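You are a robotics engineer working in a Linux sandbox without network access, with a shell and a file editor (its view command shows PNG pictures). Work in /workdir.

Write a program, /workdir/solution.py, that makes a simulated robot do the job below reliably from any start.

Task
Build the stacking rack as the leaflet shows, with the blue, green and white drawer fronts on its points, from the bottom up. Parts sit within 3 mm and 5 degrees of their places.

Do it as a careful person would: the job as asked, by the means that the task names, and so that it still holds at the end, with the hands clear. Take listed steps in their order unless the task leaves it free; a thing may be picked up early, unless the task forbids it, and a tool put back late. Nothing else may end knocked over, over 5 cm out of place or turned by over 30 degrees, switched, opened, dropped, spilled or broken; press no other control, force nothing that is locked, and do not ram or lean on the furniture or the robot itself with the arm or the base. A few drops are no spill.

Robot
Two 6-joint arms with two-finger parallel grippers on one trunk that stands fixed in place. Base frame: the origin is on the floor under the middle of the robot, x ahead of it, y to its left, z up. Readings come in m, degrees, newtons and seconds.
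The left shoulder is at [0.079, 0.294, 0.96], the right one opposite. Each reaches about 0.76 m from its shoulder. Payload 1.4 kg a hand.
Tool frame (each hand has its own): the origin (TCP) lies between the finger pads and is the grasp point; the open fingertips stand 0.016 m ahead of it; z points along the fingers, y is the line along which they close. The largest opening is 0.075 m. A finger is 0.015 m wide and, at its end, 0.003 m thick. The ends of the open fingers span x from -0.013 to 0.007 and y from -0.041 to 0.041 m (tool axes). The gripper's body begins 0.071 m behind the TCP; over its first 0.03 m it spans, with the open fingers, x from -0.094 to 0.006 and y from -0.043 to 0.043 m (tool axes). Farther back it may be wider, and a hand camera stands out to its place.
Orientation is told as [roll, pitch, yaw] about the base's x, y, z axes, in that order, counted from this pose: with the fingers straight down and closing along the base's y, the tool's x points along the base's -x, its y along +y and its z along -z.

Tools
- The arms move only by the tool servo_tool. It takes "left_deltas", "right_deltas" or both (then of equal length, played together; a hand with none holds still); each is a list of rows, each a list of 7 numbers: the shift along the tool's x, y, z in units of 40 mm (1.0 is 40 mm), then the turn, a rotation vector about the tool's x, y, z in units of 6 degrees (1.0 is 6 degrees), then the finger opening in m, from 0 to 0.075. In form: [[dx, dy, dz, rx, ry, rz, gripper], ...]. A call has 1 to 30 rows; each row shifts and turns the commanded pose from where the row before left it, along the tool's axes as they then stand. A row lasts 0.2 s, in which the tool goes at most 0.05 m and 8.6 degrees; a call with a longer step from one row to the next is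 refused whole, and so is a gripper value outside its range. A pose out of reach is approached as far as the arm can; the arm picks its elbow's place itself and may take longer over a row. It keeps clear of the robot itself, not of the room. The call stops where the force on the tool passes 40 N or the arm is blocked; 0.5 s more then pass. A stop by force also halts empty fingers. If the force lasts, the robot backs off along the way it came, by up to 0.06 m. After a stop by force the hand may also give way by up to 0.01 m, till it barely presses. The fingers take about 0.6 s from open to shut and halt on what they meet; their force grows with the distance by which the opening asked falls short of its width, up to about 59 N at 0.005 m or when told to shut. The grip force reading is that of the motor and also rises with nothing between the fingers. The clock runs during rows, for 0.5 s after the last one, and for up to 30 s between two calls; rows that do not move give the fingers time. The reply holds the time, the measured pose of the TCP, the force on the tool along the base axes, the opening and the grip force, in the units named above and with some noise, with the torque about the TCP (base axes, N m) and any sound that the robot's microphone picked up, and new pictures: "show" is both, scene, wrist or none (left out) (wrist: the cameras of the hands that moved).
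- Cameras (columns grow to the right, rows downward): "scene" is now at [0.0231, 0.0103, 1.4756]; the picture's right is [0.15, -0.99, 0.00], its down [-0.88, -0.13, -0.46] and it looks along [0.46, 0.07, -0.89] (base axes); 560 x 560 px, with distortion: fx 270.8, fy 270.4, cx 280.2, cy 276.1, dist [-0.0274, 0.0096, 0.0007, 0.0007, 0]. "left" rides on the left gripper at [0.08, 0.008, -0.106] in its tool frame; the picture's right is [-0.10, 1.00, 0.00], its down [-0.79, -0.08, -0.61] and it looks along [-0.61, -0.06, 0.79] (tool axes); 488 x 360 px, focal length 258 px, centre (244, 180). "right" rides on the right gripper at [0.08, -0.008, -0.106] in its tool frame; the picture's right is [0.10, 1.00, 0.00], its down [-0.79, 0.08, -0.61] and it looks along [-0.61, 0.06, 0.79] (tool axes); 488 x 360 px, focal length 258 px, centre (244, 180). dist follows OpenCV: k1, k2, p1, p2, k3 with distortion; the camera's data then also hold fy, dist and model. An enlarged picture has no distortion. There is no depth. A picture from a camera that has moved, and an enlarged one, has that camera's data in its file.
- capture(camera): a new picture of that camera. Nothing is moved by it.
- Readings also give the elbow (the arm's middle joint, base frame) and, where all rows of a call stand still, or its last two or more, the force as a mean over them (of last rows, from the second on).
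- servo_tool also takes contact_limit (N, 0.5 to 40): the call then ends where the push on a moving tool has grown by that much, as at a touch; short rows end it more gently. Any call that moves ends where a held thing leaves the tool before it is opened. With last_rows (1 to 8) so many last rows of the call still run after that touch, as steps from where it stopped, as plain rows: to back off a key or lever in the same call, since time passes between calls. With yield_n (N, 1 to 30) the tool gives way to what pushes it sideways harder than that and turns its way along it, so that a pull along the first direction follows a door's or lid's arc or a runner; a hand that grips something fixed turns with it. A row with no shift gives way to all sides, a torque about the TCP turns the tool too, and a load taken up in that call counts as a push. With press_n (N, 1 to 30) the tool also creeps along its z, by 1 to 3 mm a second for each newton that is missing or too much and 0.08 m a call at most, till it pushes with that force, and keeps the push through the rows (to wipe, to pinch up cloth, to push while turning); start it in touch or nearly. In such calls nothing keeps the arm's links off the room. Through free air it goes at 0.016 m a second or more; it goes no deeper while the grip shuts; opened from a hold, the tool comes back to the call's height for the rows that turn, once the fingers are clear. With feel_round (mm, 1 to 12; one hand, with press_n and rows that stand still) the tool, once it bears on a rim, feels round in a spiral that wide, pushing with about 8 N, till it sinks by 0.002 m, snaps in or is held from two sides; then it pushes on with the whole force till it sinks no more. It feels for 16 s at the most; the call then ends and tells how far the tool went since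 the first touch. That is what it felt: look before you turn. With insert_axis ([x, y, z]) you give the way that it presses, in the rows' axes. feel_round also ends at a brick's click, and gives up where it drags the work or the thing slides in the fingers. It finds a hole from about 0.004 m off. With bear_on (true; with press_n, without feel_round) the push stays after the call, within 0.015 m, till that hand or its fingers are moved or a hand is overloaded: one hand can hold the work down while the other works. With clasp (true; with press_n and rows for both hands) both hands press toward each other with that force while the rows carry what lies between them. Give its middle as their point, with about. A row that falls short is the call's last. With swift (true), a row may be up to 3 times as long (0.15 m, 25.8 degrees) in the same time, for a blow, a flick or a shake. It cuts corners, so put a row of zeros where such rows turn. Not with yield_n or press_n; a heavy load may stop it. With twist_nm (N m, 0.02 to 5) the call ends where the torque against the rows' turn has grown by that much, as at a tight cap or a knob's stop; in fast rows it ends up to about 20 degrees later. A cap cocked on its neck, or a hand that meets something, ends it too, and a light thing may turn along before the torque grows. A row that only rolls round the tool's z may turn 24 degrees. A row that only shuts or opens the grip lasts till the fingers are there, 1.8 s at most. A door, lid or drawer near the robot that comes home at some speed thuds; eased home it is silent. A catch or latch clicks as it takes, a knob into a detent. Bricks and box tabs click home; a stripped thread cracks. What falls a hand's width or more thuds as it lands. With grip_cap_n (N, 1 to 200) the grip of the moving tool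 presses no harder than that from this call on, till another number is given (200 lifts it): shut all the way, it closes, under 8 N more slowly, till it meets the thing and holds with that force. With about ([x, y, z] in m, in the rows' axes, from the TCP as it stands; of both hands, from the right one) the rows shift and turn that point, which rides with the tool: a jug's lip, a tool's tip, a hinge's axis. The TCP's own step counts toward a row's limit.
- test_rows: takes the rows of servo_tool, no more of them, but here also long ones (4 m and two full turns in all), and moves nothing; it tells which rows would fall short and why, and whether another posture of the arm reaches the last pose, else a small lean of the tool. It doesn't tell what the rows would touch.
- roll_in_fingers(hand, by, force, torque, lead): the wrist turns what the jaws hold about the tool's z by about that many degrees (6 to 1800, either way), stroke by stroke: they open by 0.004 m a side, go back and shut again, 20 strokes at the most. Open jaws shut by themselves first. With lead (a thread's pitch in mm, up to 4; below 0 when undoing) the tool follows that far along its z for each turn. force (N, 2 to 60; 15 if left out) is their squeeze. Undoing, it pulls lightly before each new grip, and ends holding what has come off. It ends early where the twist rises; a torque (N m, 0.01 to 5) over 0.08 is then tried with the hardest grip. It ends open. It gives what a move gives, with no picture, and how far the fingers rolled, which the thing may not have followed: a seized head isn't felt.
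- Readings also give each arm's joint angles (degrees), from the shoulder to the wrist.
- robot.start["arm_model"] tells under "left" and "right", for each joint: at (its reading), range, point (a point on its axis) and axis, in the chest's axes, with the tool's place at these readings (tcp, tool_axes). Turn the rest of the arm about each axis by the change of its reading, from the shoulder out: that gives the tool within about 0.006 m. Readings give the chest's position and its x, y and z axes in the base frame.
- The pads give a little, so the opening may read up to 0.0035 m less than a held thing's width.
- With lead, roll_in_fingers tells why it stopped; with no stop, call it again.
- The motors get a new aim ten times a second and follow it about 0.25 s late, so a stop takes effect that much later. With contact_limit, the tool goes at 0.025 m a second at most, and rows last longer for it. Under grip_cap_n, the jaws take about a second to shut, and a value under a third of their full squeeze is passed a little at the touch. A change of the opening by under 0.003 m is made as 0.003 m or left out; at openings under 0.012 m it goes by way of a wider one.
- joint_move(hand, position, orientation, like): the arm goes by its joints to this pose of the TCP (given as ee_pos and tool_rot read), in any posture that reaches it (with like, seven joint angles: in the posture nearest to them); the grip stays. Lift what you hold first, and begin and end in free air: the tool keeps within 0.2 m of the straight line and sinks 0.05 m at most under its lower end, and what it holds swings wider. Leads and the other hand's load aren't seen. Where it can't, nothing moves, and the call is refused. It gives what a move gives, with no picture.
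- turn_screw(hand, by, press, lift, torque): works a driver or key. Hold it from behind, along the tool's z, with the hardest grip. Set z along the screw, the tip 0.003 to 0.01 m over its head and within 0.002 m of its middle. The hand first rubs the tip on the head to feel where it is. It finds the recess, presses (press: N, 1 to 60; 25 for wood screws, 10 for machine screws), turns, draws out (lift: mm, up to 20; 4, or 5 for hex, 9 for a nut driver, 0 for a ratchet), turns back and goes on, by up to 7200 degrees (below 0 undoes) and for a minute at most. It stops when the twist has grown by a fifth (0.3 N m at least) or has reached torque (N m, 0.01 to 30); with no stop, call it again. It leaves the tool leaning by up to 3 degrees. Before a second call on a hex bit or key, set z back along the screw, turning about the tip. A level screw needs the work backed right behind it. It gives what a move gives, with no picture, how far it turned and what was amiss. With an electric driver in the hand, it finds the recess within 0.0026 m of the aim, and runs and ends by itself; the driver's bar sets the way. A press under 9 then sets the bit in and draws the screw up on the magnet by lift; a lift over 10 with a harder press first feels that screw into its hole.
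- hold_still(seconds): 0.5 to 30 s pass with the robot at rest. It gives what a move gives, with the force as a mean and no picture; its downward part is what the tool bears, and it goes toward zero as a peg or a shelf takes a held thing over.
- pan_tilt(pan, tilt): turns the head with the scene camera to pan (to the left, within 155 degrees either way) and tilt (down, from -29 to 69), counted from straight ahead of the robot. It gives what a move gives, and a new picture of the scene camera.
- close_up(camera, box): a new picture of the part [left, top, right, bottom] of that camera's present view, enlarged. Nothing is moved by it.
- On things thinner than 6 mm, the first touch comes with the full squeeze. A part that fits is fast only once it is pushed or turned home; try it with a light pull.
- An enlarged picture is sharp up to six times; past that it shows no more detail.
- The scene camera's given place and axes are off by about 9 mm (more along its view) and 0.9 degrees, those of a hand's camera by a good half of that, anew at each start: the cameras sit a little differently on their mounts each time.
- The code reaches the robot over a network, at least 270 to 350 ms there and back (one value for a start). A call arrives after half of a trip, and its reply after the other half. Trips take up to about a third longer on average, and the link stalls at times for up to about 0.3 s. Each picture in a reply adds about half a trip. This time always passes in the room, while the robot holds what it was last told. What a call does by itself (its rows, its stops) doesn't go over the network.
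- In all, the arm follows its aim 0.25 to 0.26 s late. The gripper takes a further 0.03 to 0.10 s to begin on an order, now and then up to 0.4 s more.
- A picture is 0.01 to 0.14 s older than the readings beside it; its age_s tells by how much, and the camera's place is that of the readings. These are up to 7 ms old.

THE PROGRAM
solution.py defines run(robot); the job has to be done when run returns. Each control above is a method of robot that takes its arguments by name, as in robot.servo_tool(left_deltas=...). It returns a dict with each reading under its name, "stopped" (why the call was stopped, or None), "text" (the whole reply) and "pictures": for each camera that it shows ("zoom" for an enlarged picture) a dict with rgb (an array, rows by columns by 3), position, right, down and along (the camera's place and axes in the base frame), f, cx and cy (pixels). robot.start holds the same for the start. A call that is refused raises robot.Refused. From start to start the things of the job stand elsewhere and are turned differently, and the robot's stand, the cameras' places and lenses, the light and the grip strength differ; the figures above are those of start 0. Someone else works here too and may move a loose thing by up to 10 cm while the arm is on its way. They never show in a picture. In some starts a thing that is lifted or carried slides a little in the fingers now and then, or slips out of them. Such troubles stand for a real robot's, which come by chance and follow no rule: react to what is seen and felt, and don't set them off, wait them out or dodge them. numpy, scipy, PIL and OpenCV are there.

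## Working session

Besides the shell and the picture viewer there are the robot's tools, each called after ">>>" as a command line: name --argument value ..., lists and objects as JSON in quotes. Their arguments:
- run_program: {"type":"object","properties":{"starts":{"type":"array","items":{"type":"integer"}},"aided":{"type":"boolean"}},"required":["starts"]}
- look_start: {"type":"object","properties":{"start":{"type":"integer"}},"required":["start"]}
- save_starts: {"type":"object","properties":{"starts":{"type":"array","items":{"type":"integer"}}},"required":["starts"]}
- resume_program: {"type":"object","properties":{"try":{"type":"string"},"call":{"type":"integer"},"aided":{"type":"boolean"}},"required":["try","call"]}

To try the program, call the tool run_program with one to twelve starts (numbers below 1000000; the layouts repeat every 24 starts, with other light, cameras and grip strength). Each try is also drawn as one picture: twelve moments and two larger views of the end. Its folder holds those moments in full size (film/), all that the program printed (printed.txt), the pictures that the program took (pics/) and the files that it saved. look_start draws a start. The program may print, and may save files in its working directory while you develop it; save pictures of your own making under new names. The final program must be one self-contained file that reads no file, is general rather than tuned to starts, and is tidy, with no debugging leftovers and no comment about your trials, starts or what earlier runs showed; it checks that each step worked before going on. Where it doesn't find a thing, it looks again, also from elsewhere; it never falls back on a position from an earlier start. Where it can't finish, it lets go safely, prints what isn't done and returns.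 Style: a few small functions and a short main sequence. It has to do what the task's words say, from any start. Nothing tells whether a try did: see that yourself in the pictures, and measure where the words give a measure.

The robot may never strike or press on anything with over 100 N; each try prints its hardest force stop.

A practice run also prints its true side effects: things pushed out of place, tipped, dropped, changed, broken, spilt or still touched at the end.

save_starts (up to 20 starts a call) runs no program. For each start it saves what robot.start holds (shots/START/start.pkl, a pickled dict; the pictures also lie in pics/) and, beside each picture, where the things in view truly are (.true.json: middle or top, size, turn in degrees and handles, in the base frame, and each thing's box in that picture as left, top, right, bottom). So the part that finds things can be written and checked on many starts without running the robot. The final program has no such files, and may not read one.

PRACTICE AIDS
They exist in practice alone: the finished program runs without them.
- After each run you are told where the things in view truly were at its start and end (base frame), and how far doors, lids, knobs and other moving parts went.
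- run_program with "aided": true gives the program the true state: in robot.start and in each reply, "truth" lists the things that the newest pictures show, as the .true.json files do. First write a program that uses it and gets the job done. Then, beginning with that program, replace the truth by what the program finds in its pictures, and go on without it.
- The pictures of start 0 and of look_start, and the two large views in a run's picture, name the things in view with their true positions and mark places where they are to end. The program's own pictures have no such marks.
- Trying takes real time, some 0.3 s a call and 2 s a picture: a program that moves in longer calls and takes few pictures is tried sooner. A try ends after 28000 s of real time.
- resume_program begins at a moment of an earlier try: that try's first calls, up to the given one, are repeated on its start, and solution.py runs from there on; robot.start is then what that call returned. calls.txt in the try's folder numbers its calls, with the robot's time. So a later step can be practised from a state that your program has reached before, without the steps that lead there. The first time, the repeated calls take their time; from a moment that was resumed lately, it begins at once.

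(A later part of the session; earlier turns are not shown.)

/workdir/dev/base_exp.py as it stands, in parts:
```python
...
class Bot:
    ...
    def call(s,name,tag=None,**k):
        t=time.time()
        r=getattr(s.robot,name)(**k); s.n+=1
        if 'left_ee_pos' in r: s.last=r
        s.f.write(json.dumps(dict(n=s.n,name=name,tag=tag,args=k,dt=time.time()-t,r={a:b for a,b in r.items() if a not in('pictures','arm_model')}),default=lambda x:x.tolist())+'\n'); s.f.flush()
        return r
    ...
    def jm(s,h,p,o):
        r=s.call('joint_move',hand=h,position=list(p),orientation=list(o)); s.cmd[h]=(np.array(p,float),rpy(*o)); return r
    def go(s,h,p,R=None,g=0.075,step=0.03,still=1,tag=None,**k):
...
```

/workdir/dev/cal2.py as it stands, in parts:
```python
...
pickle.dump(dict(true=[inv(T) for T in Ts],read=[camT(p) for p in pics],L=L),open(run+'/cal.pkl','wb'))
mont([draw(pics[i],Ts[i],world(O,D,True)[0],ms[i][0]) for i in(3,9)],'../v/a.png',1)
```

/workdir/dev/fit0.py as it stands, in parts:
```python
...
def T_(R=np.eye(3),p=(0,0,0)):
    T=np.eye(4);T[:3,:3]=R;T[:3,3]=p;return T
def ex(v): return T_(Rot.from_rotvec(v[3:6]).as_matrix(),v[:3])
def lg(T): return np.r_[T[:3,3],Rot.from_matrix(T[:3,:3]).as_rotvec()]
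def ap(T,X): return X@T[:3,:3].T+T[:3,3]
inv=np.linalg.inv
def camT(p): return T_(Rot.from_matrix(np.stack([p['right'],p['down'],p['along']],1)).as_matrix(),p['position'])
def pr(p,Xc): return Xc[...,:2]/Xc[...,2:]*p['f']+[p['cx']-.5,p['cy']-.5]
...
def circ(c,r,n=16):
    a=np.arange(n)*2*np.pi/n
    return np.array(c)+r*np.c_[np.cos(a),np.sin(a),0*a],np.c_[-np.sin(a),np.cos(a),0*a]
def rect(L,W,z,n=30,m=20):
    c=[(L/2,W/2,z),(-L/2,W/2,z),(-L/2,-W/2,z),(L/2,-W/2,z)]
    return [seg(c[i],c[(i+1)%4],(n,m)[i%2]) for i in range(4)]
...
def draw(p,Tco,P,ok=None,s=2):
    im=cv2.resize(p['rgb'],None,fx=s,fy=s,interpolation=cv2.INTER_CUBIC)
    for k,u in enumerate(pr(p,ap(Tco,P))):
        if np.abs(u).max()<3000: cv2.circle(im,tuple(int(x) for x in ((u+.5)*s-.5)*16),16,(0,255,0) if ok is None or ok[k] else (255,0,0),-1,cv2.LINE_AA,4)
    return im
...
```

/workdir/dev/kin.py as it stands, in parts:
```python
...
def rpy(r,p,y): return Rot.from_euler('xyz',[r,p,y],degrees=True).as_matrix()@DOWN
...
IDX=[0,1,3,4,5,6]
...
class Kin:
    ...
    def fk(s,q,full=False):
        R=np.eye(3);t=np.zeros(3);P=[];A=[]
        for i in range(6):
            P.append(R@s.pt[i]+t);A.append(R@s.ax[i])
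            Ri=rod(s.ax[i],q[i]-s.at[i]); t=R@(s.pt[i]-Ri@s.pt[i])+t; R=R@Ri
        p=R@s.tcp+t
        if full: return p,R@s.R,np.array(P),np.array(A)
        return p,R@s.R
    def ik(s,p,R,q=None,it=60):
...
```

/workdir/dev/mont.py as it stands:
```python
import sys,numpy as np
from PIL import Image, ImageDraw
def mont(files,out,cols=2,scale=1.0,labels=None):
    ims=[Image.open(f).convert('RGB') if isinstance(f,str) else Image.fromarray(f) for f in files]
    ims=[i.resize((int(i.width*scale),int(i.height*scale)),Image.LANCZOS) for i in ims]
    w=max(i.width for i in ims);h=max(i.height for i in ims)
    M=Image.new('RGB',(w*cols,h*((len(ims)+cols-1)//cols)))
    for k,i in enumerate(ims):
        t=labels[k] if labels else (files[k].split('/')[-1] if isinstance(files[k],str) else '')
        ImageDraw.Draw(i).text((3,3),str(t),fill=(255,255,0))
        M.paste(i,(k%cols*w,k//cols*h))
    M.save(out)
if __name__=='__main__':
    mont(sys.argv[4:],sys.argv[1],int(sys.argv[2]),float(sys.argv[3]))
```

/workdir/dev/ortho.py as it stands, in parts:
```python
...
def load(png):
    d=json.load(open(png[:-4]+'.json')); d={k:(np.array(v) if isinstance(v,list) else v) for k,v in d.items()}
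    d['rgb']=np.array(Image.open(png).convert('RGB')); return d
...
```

```bash
cd /workdir/dev; cat > cal4.py <<'EOF'
from fit0 import *
from kin import *
import sys,pickle
np.set_printoptions(precision=2,suppress=True,linewidth=170)
MASS=[0,1.2,1.0,0.45,0.4,0.7]
def grav(K,q):
    p,R,P,A=K.fk(q,True); C=[P[0],(P[1]+P[2])/2,(P[2]+P[3])/2,P[4],P[5],P[5]+R[:,2]*0.02]
    return np.array([sum(np.cross(C[j]-P[i],[0,0,-9.81*MASS[j]])@A[i] for j in range(i,6)) for i in range(6)])
for s in (2,7):
    d=pickle.load(open(f'../runs/007_start{s}/cal.pkl','rb')); st=pickle.load(open(f'../shots/{s}/start.pkl','rb')); K=Kin(st,'left')
    tr,rd,L=d['true'],d['read'],d['L']
    allL=[json.loads(l) for l in open(f'../runs/007_start{s}/log.jsonl')]
    tool=[T_(rpy(*l['r']['left_tool_rot']),l['r']['left_ee_pos']) for l in L]
    X=[inv(t)@c for t,c in zip(tool,rd)];X0=ex(np.mean([lg(x) for x in X],0))
    for src in ('tool','cam','joints'):
        tl=tool if src=='tool' else [c@inv(X0) for c in rd]
        Q=np.array([K.ik(t[:3,3],t[:3,:3],np.radians(l['r']['left_joint angles'])[IDX])[0] for l,t in zip(L,tl)])
        if src=='joints': Q=np.array([np.radians(l['r']['left_joint angles'])[IDX] for l in L])
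        G=np.array([grav(K,q) for q in Q])
        # play state
        st_=np.zeros(6);prev=None;S={}
        for l in allL:
            if 'left_joint angles' not in l['r']: continue
            q=np.array(l['r']['left_joint angles'])[IDX]
            if prev is not None: st_=np.clip(st_+(q-prev)/0.3,-1,1)
            prev=q;S[l['n']]=st_.copy()
        S=np.array([S[l['n']] for l in L])
        for name,feats in (('off',[]),('off+grav',[G]),('off+grav+play',[G,S]),('+sign',[G,S,np.tanh(G/0.1)]),('+lin',[G,S,np.tanh(G/0.1),Q-Q.mean(0)])):
            def f(x):
                dq=x[12:18]+sum(x[18+6*k:24+6*k]*F for k,F in enumerate(feats))+0*Q
                W=ex(np.r_[x[6:9],0,0,x[11]]);out=[]
                for q,t in zip(Q+dq,tr):
                    p,R=K.fk(q);out.append(lg(inv(W@T_(R,p))@t@inv(X0@ex(x[:6])))*[1e3,1e3,1e3,200,200,200])
                return np.r_[np.ravel(out),x*np.r_[[50]*3,[20]*3,[300]*3,[30]*3,[5]*(len(x)-12)]]
            r=least_squares(f,np.zeros(18+6*len(feats)));e=r.fun[:6*len(Q)].reshape(-1,6)
            print(s,src,name,'rms mm',e.std(0)[:3],'deg',e.std(0)[3:]*57.3/200)
            if src=='cam' and name in('off+grav+play','+lin'): print('   mount',r.x[:3]*1e3,np.degrees(r.x[3:6]),'W',r.x[6:9]*1e3,np.degrees(r.x[11]),'\n',np.degrees(r.x[12:]).reshape(-1,6))
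    print(G.mean(0),G.std(0))
EOF
python3 cal4.py
```

```text
2 tool off rms mm [0.52 0.52 0.37] deg [0.06 0.05 0.09]
2 tool off+grav rms mm [0.51 0.52 0.3 ] deg [0.05 0.05 0.09]
2 tool off+grav+play rms mm [0.34 0.41 0.25] deg [0.05 0.05 0.06]
2 tool +sign rms mm [0.32 0.37 0.24] deg [0.06 0.05 0.06]
2 tool +lin rms mm [0.33 0.36 0.22] deg [0.05 0.05 0.06]
2 cam off rms mm [0.51 0.51 0.36] deg [0.05 0.04 0.09]
2 cam off+grav rms mm [0.5  0.51 0.32] deg [0.05 0.04 0.09]
2 cam off+grav+play rms mm [0.32 0.4  0.27] deg [0.04 0.04 0.06]
   mount [-2.86  1.63 -1.09] [-0.03  0.34  0.55] W [-1.11 -4.72 -2.43] 0.3147858893382654 
 [[ 0.62 -0.37  0.13 -0.46  1.85 -1.72]
 [-0.    0.02 -0.    0.27  0.37  0.  ]
 [-0.08 -0.02 -0.01 -0.01 -0.02 -0.02]]
2 cam +sign rms mm [0.29 0.36 0.26] deg [0.05 0.04 0.06]
2 cam +lin rms mm [0.3  0.36 0.23] deg [0.04 0.04 0.06]
   mount [-2.87  0.92 -0.16] [-0.    0.34  0.56] W [-1.13 -4.77 -1.21] 0.338186995727463 
 [[ 0.65 -0.13  0.39 -1.66  1.9  -1.7 ]
 [-0.    0.01 -0.12  0.39  0.59  0.  ]
 [-0.09 -0.02 -0.01 -0.01 -0.02 -0.02]
 [-0.   -0.13  0.39  1.11  0.18  0.  ]
 [ 0.34  0.25  0.23  0.3   0.65  0.03]]
2 joints off rms mm [0.57 0.55 0.44] deg [0.07 0.05 0.1 ]
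2 joints off+grav rms mm [0.56 0.55 0.41] deg [0.06 0.05 0.1 ]
2 joints off+grav+play rms mm [0.39 0.47 0.33] deg [0.06 0.05 0.07]
2 joints +sign rms mm [0.36 0.42 0.32] deg [0.06 0.05 0.07]
2 joints +lin rms mm [0.36 0.42 0.3 ] deg [0.06 0.05 0.07]
[ 0.    9.31  5.42  0.47 -0.05 -0.  ] [0.   1.61 0.16 0.24 0.13 0.  ]
7 tool off rms mm [0.53 0.54 0.4 ] deg [0.09 0.09 0.1 ]
7 tool off+grav rms mm [0.54 0.53 0.37] deg [0.07 0.08 0.1 ]
7 tool off+grav+play rms mm [0.28 0.35 0.24] deg [0.07 0.08 0.06]
7 tool +sign rms mm [0.26 0.3  0.24] deg [0.07 0.08 0.06]
7 tool +lin rms mm [0.26 0.3  0.24] deg [0.06 0.08 0.06]
7 cam off rms mm [0.56 0.55 0.35] deg [0.09 0.08 0.1 ]
7 cam off+grav rms mm [0.57 0.55 0.34] deg [0.07 0.07 0.09]
7 cam off+grav+play rms mm [0.28 0.32 0.22] deg [0.06 0.07 0.06]
   mount [-0.13  2.26  3.35] [ 0.1  -0.54 -0.22] W [ 0.48  0.21 -1.69] -0.7385005141518319 
 [[-0.33 -0.15  0.83  0.79  0.6  -1.95]
 [-0.   -0.   -0.08  0.29  0.21  0.  ]
 [-0.11 -0.03 -0.   -0.02 -0.03 -0.03]]
7 cam +sign rms mm [0.28 0.27 0.22] deg [0.07 0.07 0.06]
7 cam +lin rms mm [0.27 0.27 0.21] deg [0.06 0.07 0.06]
   mount [-0.15  2.02  3.7 ] [ 0.13 -0.54 -0.21] W [ 0.53  0.17 -1.34] -0.8387681165005221 
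 [[-0.43  0.04  0.8  -0.92  0.71 -1.95]
 [-0.   -0.05 -0.17  0.44  1.69 -0.  ]
 [-0.12 -0.03 -0.   -0.01 -0.02 -0.02]
 [-0.    0.04  0.8   1.57  0.1  -0.  ]
 [ 0.28  0.29 -0.07  0.09  1.07  0.  ]]
7 joints off rms mm [0.59 0.57 0.41] deg [0.1  0.09 0.1 ]
7 joints off+grav rms mm [0.59 0.56 0.4 ] deg [0.08 0.08 0.1 ]
7 joints off+grav+play rms mm [0.33 0.38 0.27] deg [0.08 0.08 0.07]
7 joints +sign rms mm [0.32 0.33 0.27] deg [0.08 0.08 0.07]
7 joints +lin rms mm [0.31 0.32 0.27] deg [0.08 0.07 0.07]
[ 0.    8.98  5.39  0.46 -0.06 -0.  ] [0.   1.62 0.17 0.24 0.13 0.  ]
```

```bash
cd /workdir; cat dev/base_exp.py > solution.py; cat >> solution.py <<'EOF'
def zoom(b,h,X,half):
    p=b.call('capture',camera=h)['pictures'][h]; D=np.array(X)-p['position']
    u=p['f']*(D@p['right'])/(D@p['along'])+p['cx']; v=p['f']*(D@p['down'])/(D@p['along'])+p['cy']
    w=half*p['rgb'].shape[1]/p['rgb'].shape[0]
    b.call('close_up',camera=h,box=[float(x) for x in(max(u-w,0),max(v-half,0),u+w,v+half)])
def run(robot):
    b=Bot(robot)
    b.jm('right',[0.06,-0.62,1.0],[0,-10,-90])
    b.jm('left',[0.40,0.30,0.95],[0,-10,0])
    b.go('left',[0.40,0.26,0.84],rpy(0,-10,0),tag='tie'); zoom(b,'left',[0.36,0.24,0.75],120)
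    b.go('left',[0.40,0.20,0.80],rpy(0,-15,0),tag='tie'); zoom(b,'left',[0.36,0.16,0.75],70)
    b.go('left',[0.40,0.4,0.90],rpy(0,-20,30))
    b.go('left',[0.46,0.545,0.84],rpy(0,-35,30),tag='knob'); zoom(b,'left',[0.473,0.554,0.77],45)
    b.go('left',[0.58,0.55,0.83],rpy(0,-45,25),tag='knob'); zoom(b,'left',[0.624,0.575,0.77],45)
    b.go('left',[0.40,0.2,0.92],rpy(0,-20,-30))
    b.go('left',[0.36,0.0,0.81],rpy(0,-35,-45),tag='rail'); zoom(b,'left',[0.337,-0.011,0.755],70)
    b.go('left',[0.30,-0.08,0.89],rpy(0,-35,-55),tag='post'); zoom(b,'left',[0.297,-0.127,0.785],90)
    b.go('left',[0.34,0.08,1.0],rpy(0,-20,-40))
    b.jm('right',[0.30,-0.16,1.05],[0,-45,50])
    for o in ([0,-20,-40],[0,0,-30],[0,-10,-120],[0,-10,45]):
      for g in (0.075,0.02):
        b.go('left',[0.36,0.06,0.97],rpy(*o),g=g,still=4,tag='grip'); zoom(b,'right',[0.36,0.06,1.02],110)
EOF
```

```text
(no output)
```

>>> run_program --starts '[2]' --aided true

```text
start 2: the program ran to its end; ended at 69 s after 48 calls; force stops 0; side effects: none; picture: runs/008_start2/film.png
truly, at the start (base frame, m): rack base middle [0.51, 0.265, 0.764], turned -91.0 degrees; pointed rail middle [0.337, -0.011, 0.751], turned -1.0 degrees; pointed rail middle [0.441, 0.049, 0.751], turned 12.0 degrees; blue slab front middle [0.473, 0.554, 0.761], turned -89.0 degrees; rack post middle [0.451, -0.068, 0.785], turned -108.0 degrees; rack post middle [0.376, -0.139, 0.785], turned -107.0 degrees; rack post middle [0.46, -0.132, 0.785], turned -86.0 degrees; rack post middle [0.602, -0.062, 0.785], turned -119.0 degrees; pointed rail middle [0.702, 0.044, 0.751], turned -6.0 degrees; pointed rail middle [0.503, 0.033, 0.751], turned 2.0 degrees; green slab front middle [0.624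, 0.575, 0.761], turned -86.0 degrees; rack post middle [0.297, -0.127, 0.785], turned -103.0 degrees; rack post middle [0.426, -0.243, 0.785], turned -69.0 degrees; rack post middle [0.626, -0.135, 0.785], turned -101.0 degrees; rack post middle [0.536, -0.209, 0.785], turned -67.0 degrees; pointed rail middle [0.613, 0.054, 0.751], turned -1.0 degrees
truly, at the end (base frame, m): rack base middle [0.51, 0.265, 0.764], turned -91.0 degrees; pointed rail middle [0.337, -0.011, 0.751], turned -1.0 degrees; pointed rail middle [0.441, 0.049, 0.751], turned 12.0 degrees; blue slab front middle [0.473, 0.554, 0.761], turned -89.0 degrees; rack post middle [0.451, -0.068, 0.785], turned -108.0 degrees; rack post middle [0.376, -0.139, 0.785], turned -107.0 degrees; rack post middle [0.46, -0.132, 0.785], turned -86.0 degrees; rack post middle [0.602, -0.062, 0.785], turned -119.0 degrees; pointed rail middle [0.702, 0.044, 0.751], turned -6.0 degrees; pointed rail middle [0.503, 0.033, 0.751], turned 2.0 degrees; green slab front middle [0.624, 0.575, 0.761], turned -86.0 degrees; rack post middle [0.297, -0.127, 0.785], turned -103.0 degrees; rack post middle [0.426, -0.243, 0.785], turned -69.0 degrees; rack post middle [0.626, -0.135, 0.785], turned -101.0 degrees; rack post middle [0.536, -0.209, 0.785], turned -67.0 degrees; pointed rail middle [0.613, 0.054, 0.751], turned -1.0 degrees
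3 tie cmd [0.4  0.26 0.84] err mm [0.9 0.5 1.2] deg [-0.1 -0.2 -0. ] F [0.7, 0.7, 0.1] w 0.0749 None
6 tie cmd [0.4 0.2 0.8] err mm [ 0.7 -0.9  2. ] deg [-0.1 -0.2  0.1] F [-0.6, -0.6, 1.0] w 0.0749 None
9 None cmd [0.4 0.4 0.9] err mm [-0.8  0.4 -0.9] deg [-0.   0.2  0.2] F [-1.3, -1.6, -1.7] w 0.0749 None
10 knob cmd [0.46  0.545 0.84 ] err mm [ 0.  -0.4  2.7] deg [ 0.1 -0.1  0.2] F [0.2, 0.2, 0.9] w 0.0749 None
13 knob cmd [0.58 0.55 0.83] err mm [-0.5  0.2  2.9] deg [ 0.1 -0.2  0.2] F [0.0, -0.2, 0.7] w 0.0749 None
16 None cmd [0.4  0.2  0.92] err mm [-1.   0.3 -2.7] deg [ 0.1  0.3 -0. ] F [0.7, 0.2, -0.9] w 0.0749 None
17 rail cmd [0.36 0.   0.81] err mm [-0.9 -0.2  0.9] deg [ 0.   0.1 -0.1] F [0.0, 0.6, -0.1] w 0.0749 None
20 post cmd [ 0.3  -0.08  0.89] err mm [-0.1  0.9 -3.5] deg [ 0.1  0.5 -0. ] F [0.4, 0.4, -0.9] w 0.0749 None
23 None cmd [0.34 0.08 1.  ] err mm [ 0.   0.2 -2. ] deg [-0.   0.4 -0. ] F [0.7, -0.6, -0.7] w 0.0749 None
25 grip cmd [0.36 0.06 0.97] err mm [-0.5  1.7  1. ] deg [-0.   0.4 -0.1] F [-1.1, 0.9, 0.4] w 0.0749 None
28 grip cmd [0.36 0.06 0.97] err mm [0.2 0.3 0.7] deg [-0.1 -0.1 -0.1] F [0.5, -0.7, 0.4] w 0.0203 None
31 grip cmd [0.36 0.06 0.97] err mm [-0.9 -0.1  0.4] deg [-0.1 -0.1 -0.3] F [-0.3, 0.2, -1.0] w 0.0745 None
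34 grip cmd [0.36 0.06 0.97] err mm [-1.   0.4  0.3] deg [-0.1  0.2 -0.2] F [-2.0, 1.4, 0.5] w 0.0195 None
37 grip cmd [0.36 0.06 0.97] err mm [ 0.4 -0.6 -1.7] deg [0.3 0.4 0.2] F [1.1, -0.8, 0.5] w 0.0749 None
40 grip cmd [0.36 0.06 0.97] err mm [-0.1 -0.3 -0.8] deg [0.2 0.1 0.2] F [0.3, -0.2, 0.2] w 0.0203 None
43 grip cmd [0.36 0.06 0.97] err mm [ 0.3 -0.7 -0.8] deg [-0.1  0.2 -0.4] F [0.6, -1.4, -0.3] w 0.0749 None
46 grip cmd [0.36 0.06 0.97] err mm [-0.5 -0.2 -0.7] deg [ 0.1  0.4 -0.1] F [-1.4, 0.3, 0.4] w 0.0203 None
```

```bash
cd /workdir; ls runs/008_start2/pics | grep png | tr '\n' ' '; python3 dev/mont.py v/a.png 3 1 $(ls runs/008_start2/pics/*zoom.png| head -6);  python3 dev/mont.py v/b.png 3 1 $(ls runs/008_start2/pics/*zoom.png| tail -8)
```

```text
000_left.png 000_right.png 000_scene.png 004_left.png 006_zoom.png 008_left.png 009_zoom.png 013_left.png 014_zoom.png 017_left.png 018_zoom.png 022_left.png 023_zoom.png 026_left.png 027_zoom.png 032_right.png 033_zoom.png 036_right.png 037_zoom.png 039_right.png 040_zoom.png 043_right.png 044_zoom.png 047_right.png 048_zoom.png 050_right.png 051_zoom.png 054_right.png 055_zoom.png 057_right.png 058_zoom.png 
```

View /workdir/v/a.png

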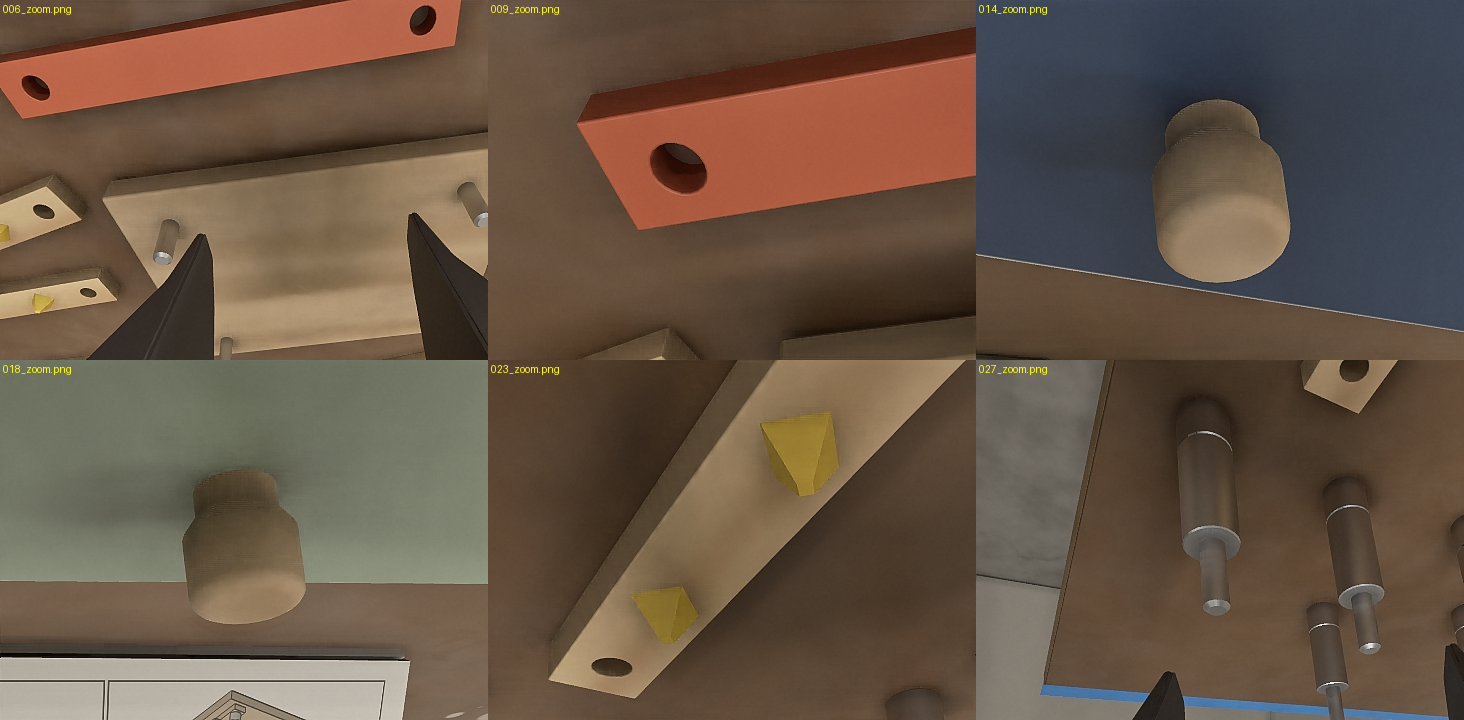

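View /workdir/v/b.png

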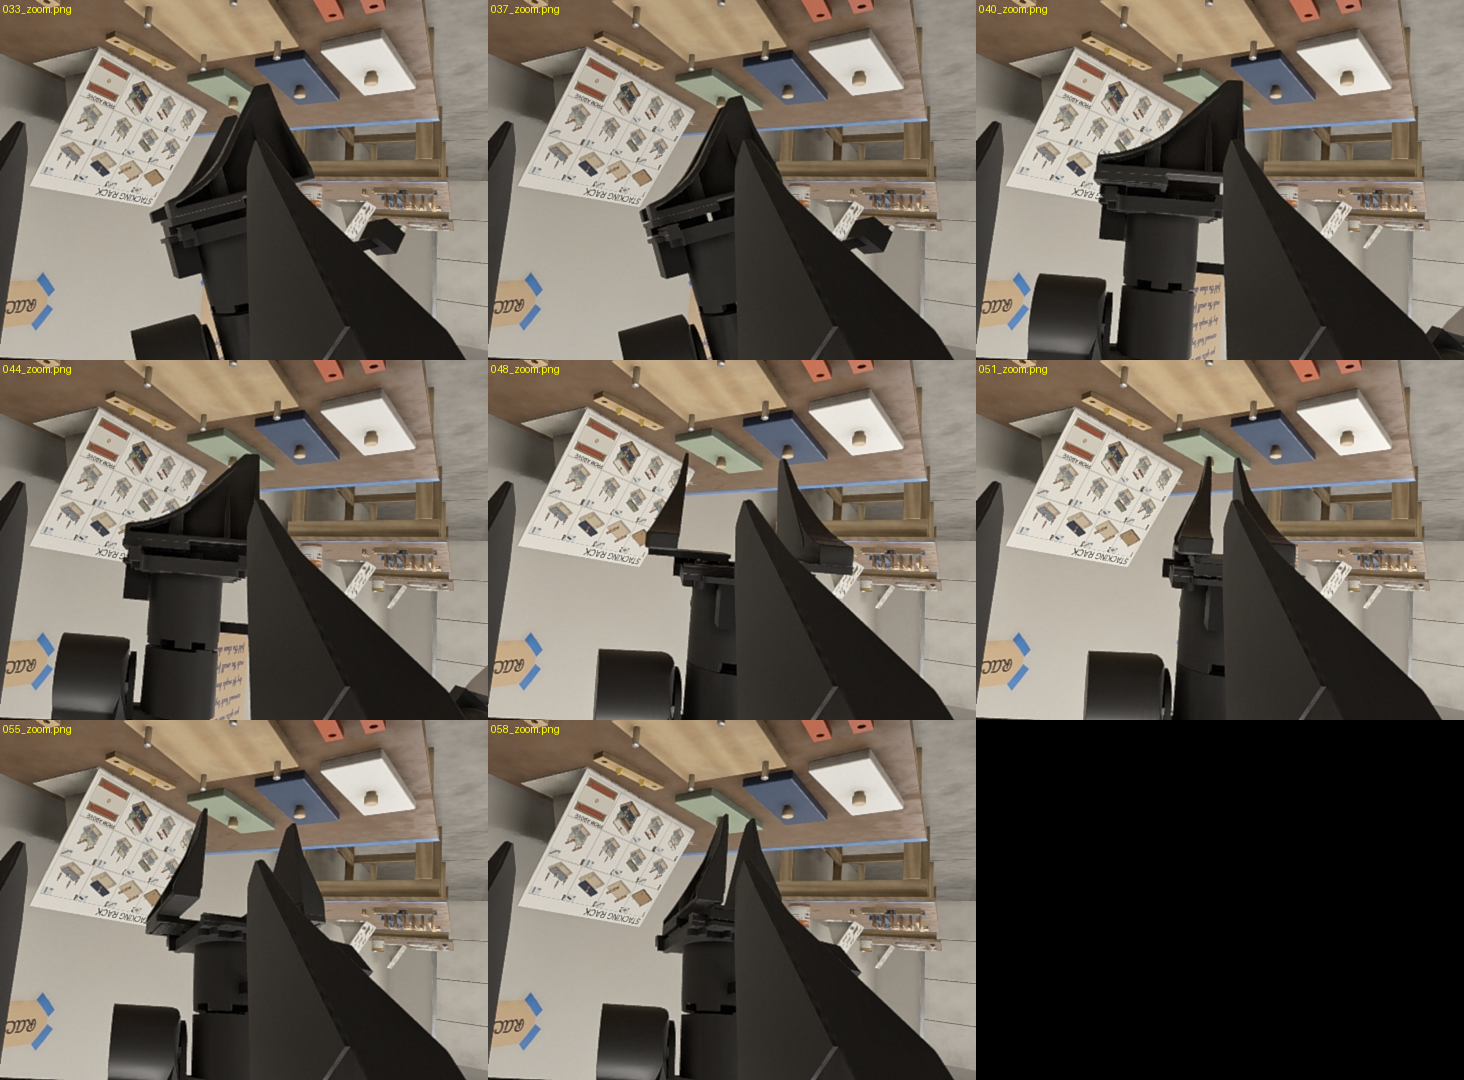

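```bash
cd /workdir/dev; cat > meas.py <<'EOF'
from fit0 import *
from kin import *
from mont import mont
import pickle
run='../runs/008_start2/'
L=[json.loads(l) for l in open(run+'log.jsonl')]
Z=[l for l in L if l['name']=='close_up']; files=sorted(glob.glob(run+'pics/*zoom.png'))
def plane(p,Tc,O,A,B,ra,rb,res,grid=0.01):
    a=np.arange(*ra,res);b=np.arange(*rb,res)
    X=O+a[None,:,None]*A+b[:,None,None]*B
    uv=pr(p,ap(inv(Tc),X)).astype(np.float32)
    im=cv2.remap(p['rgb'],uv[...,0],uv[...,1],cv2.INTER_CUBIC)
    im=(255*(im/255.)**0.6).astype(np.uint8)
    for g in np.arange(np.ceil(ra[0]/grid),ra[1]/grid):
        i=int(round((g*grid-ra[0])/res)); im[::3,min(i,im.shape[1]-1)]=(0,255,255); cv2.putText(im,str(int(round(g*grid*1000))),(i,im.shape[0]-4),0,0.3,(255,255,0))
    for g in np.arange(np.ceil(rb[0]/grid),rb[1]/grid):
        i=int(round((g*grid-rb[0])/res)); im[min(i,im.shape[0]-1),::3]=(0,255,255); cv2.putText(im,str(int(round(g*grid*1000))),(0,i),0,0.3,(255,255,0))
    return im
if __name__=='__main__':
    ims=[]
    for k,ax,off in((6,0,0.0),(9,0,0.01),(10,1,0),(11,1,0)):
        r=Z[k]['r'];r=r if 'left_ee_pos' in r else L[Z[k]['n']-2]['r'];p=load(files[k]);R=rpy(*r['left_tool_rot']);O=np.array(r['left_ee_pos'])
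        s=np.sign((p['position']-O)@R[:,1-ax])
        ims.append(plane(p,camT(p),O+s*off*R[:,1-ax],R[:,ax],R[:,2],(-0.15,0.13),(-0.22,0.04),0.0004,0.02))
    mont(ims,'../v/a.png',2)
EOF
python3 meas.py
```

```text
Traceback (most recent call last):
  File "/workdir/dev/meas.py", line 22, in <module>
    r=Z[k]['r'];r=r if 'left_ee_pos' in r else L[Z[k]['n']-2]['r'];p=load(files[k]);R=rpy(*r['left_tool_rot']);O=np.array(r['left_ee_pos'])
                                                                                           ~^^^^^^^^^^^^^^^^^
KeyError: 'left_tool_rot'
```

View /workdir/v/a.png

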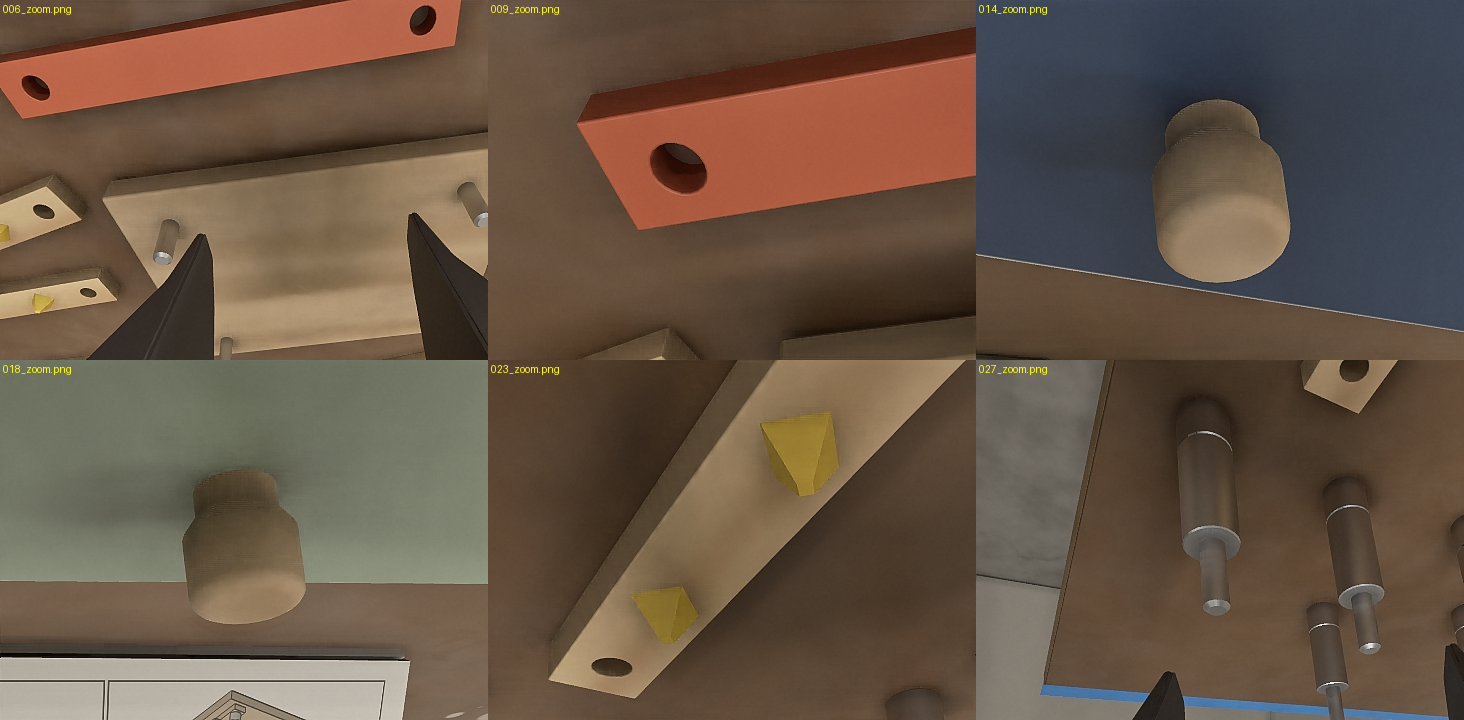

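```bash
cd /workdir/dev; sed -i "s/L\[Z\[k\]\['n'\]-2\]/L[Z[k]['n']-3]/" meas.py; python3 meas.py; python3 -c "
import json
L=[json.loads(l) for l in open('../runs/008_start2/log.jsonl')]
for l in L[2:6]: print(l['name'],l['dt'],{k:v for k,v in l['r'].items() if k!='truth'} if l['name']!='servo_tool' else '')"
```

```text
servo_tool 1.201763391494751 
capture 0.5928158760070801 {'stopped': None, 'text': 'taken', 'taken': ''}
close_up 0.8764636516571045 {'stopped': None, 'text': '1.50 times; it has an f, cx and cy of its own', '1.50 times; it has an f, cx and cy of its own': ''}
servo_tool 1.1967523097991943 
```

View /workdir/v/a.png

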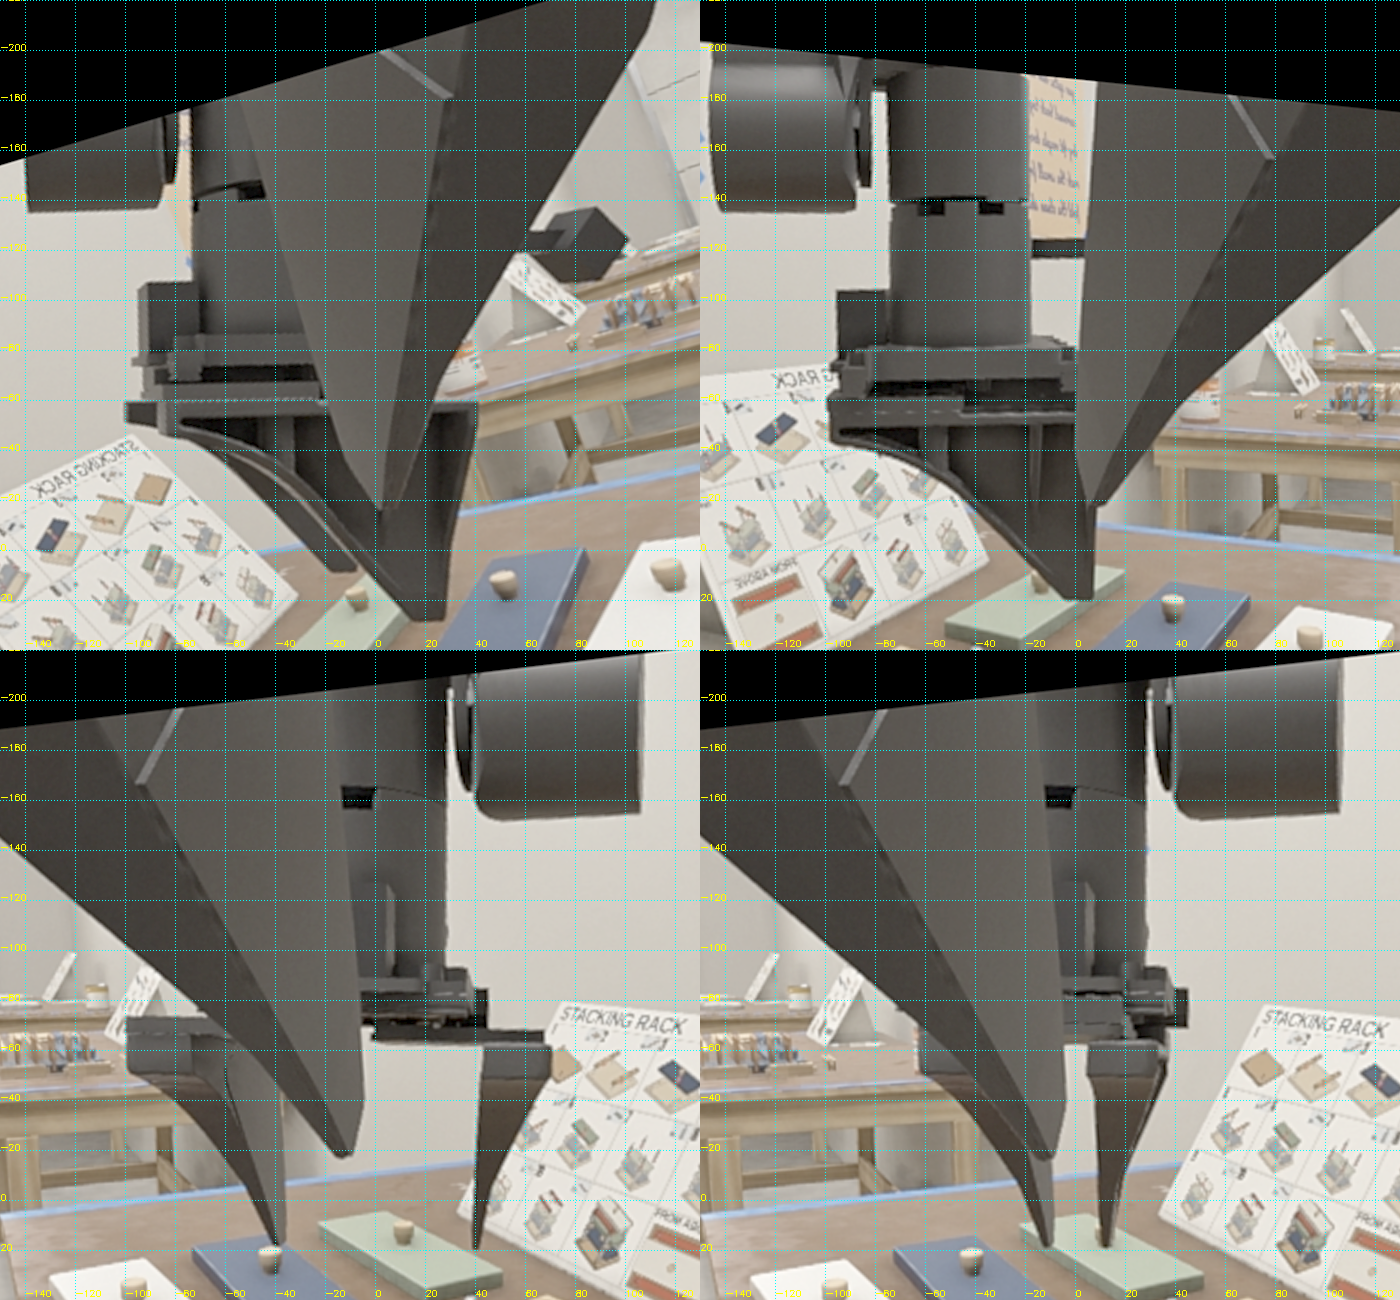

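```bash
cd /workdir/dev; cat > meas2.py <<'EOF'
from meas import *
d=pickle.load(open('../runs/007_start2/cal.pkl','rb')); st=pickle.load(open('../shots/2/start.pkl','rb')); K=Kin(st,'left')
tr,rd,LL=d['true'],d['read'],d['L']
tool=[T_(rpy(*l['r']['left_tool_rot']),l['r']['left_ee_pos']) for l in LL]
X0=ex(np.mean([lg(inv(t)@c) for t,c in zip(tool,rd)],0))
def q_(c): t=c@inv(X0); return K.ik(t[:3,3],t[:3,:3])[0]
Q=[q_(c) for c in rd]
def cam(q,x): p,R=K.fk(q+x[12:18]); return ex(x[6:12])@T_(R,p)@X0@ex(x[:6])
r=least_squares(lambda x:np.r_[np.ravel([lg(inv(cam(q,x))@t)*[1e3,1e3,1e3,200,200,200] for q,t in zip(Q,tr)]),x*np.r_[[50]*3,[20]*3,[300]*3,[300]*3,[30]*6]],np.zeros(18))
P=[load(f) for f in files[:6]];C=[cam(q_(camT(p)),r.x) for p in P]
def back(k,u,v,z):
    p=P[k];d=C[k][:3,:3]@[(u-p['cx'])/p['f'],(v-p['cy'])/p['f'],1];return C[k][:3,3]+d*(z-C[k][2,3])/d[2]
ez=np.array([0,0,1.]);ims=[]
def side(k,O,ra,rb,res):
    d=O-C[k][:3,3];A=np.cross(d,ez);A/=np.linalg.norm(A);return plane(P[k],C[k],O,A,ez,ra,rb,res,0.005)
def over(k,circles,s=2):
    Pn=np.concatenate([circ(c,r,24)[0] for c,r in circles]);return draw(P[k],inv(C[k]),Pn)
# fits of stacked circles
o=back(2,245,240,0.782);print(o); ims.append(over(2,[([o[0],o[1],0.74+z],r) for z,r in((0.042,0.008),(0.039,0.011),(0.026,0.011),(0.016,0.008))]))
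o=back(5,240,247,0.83);print(o); ims.append(over(5,[([o[0],o[1],0.74+z],r) for z,r in((0.09,0.0035),(0.0885,0.005),(0.06,0.011),(0.018,0.011),(0,0.011))]))
a,b=back(0,36,88,0.748),back(0,423,20,0.748);print('tie holes',np.linalg.norm(a-b));c=(a+b)/2;c[2]=0.74;T=T_(Rot.from_euler('z',np.arctan2(*(b-a)[1::-1])).as_matrix(),c)
M=cat(rect(0.2,0.024,0.008)+rect(0.2,0.024,0.0)+[circ((x*0.085,0,0.008),0.0055) for x in(-1,1)]+[circ((x*0.085,0,0.0),0.0055) for x in(-1,1)])[0]
ims.append(draw(P[1],inv(C[1])@T,M))
T=T_(Rot.from_euler('z',89,degrees=True).as_matrix(),[0.337,-0.011,0.74])
M=cat(rect(0.158,0.026,0.010)+[circ((x*0.064,0,0.010),0.0055) for x in(-1,1)])
Tc,ok,_=fit(P[4],inv(C[4])@T,M,prior=(0.003,0.01))
M=cat(rect(0.158,0.026,0.010)+rect(0.158,0.026,0.0)+[circ((x*0.064,0,0.010),0.0055) for x in(-1,1)]+[circ((x*0.028,0,z),r,4) for x in(-1,1) for z,r in((0.01,0.008),(0.022,0.0015))])[0]
ims.append(draw(P[4],Tc,M))
mont(ims,'../v/a.png',2,0.85)
EOF
python3 meas2.py
```

```text
[0.46935765 0.55459296 0.782     ]
[ 0.2973292  -0.13127778  0.83      ]
tie holes 0.17230293933605295
```

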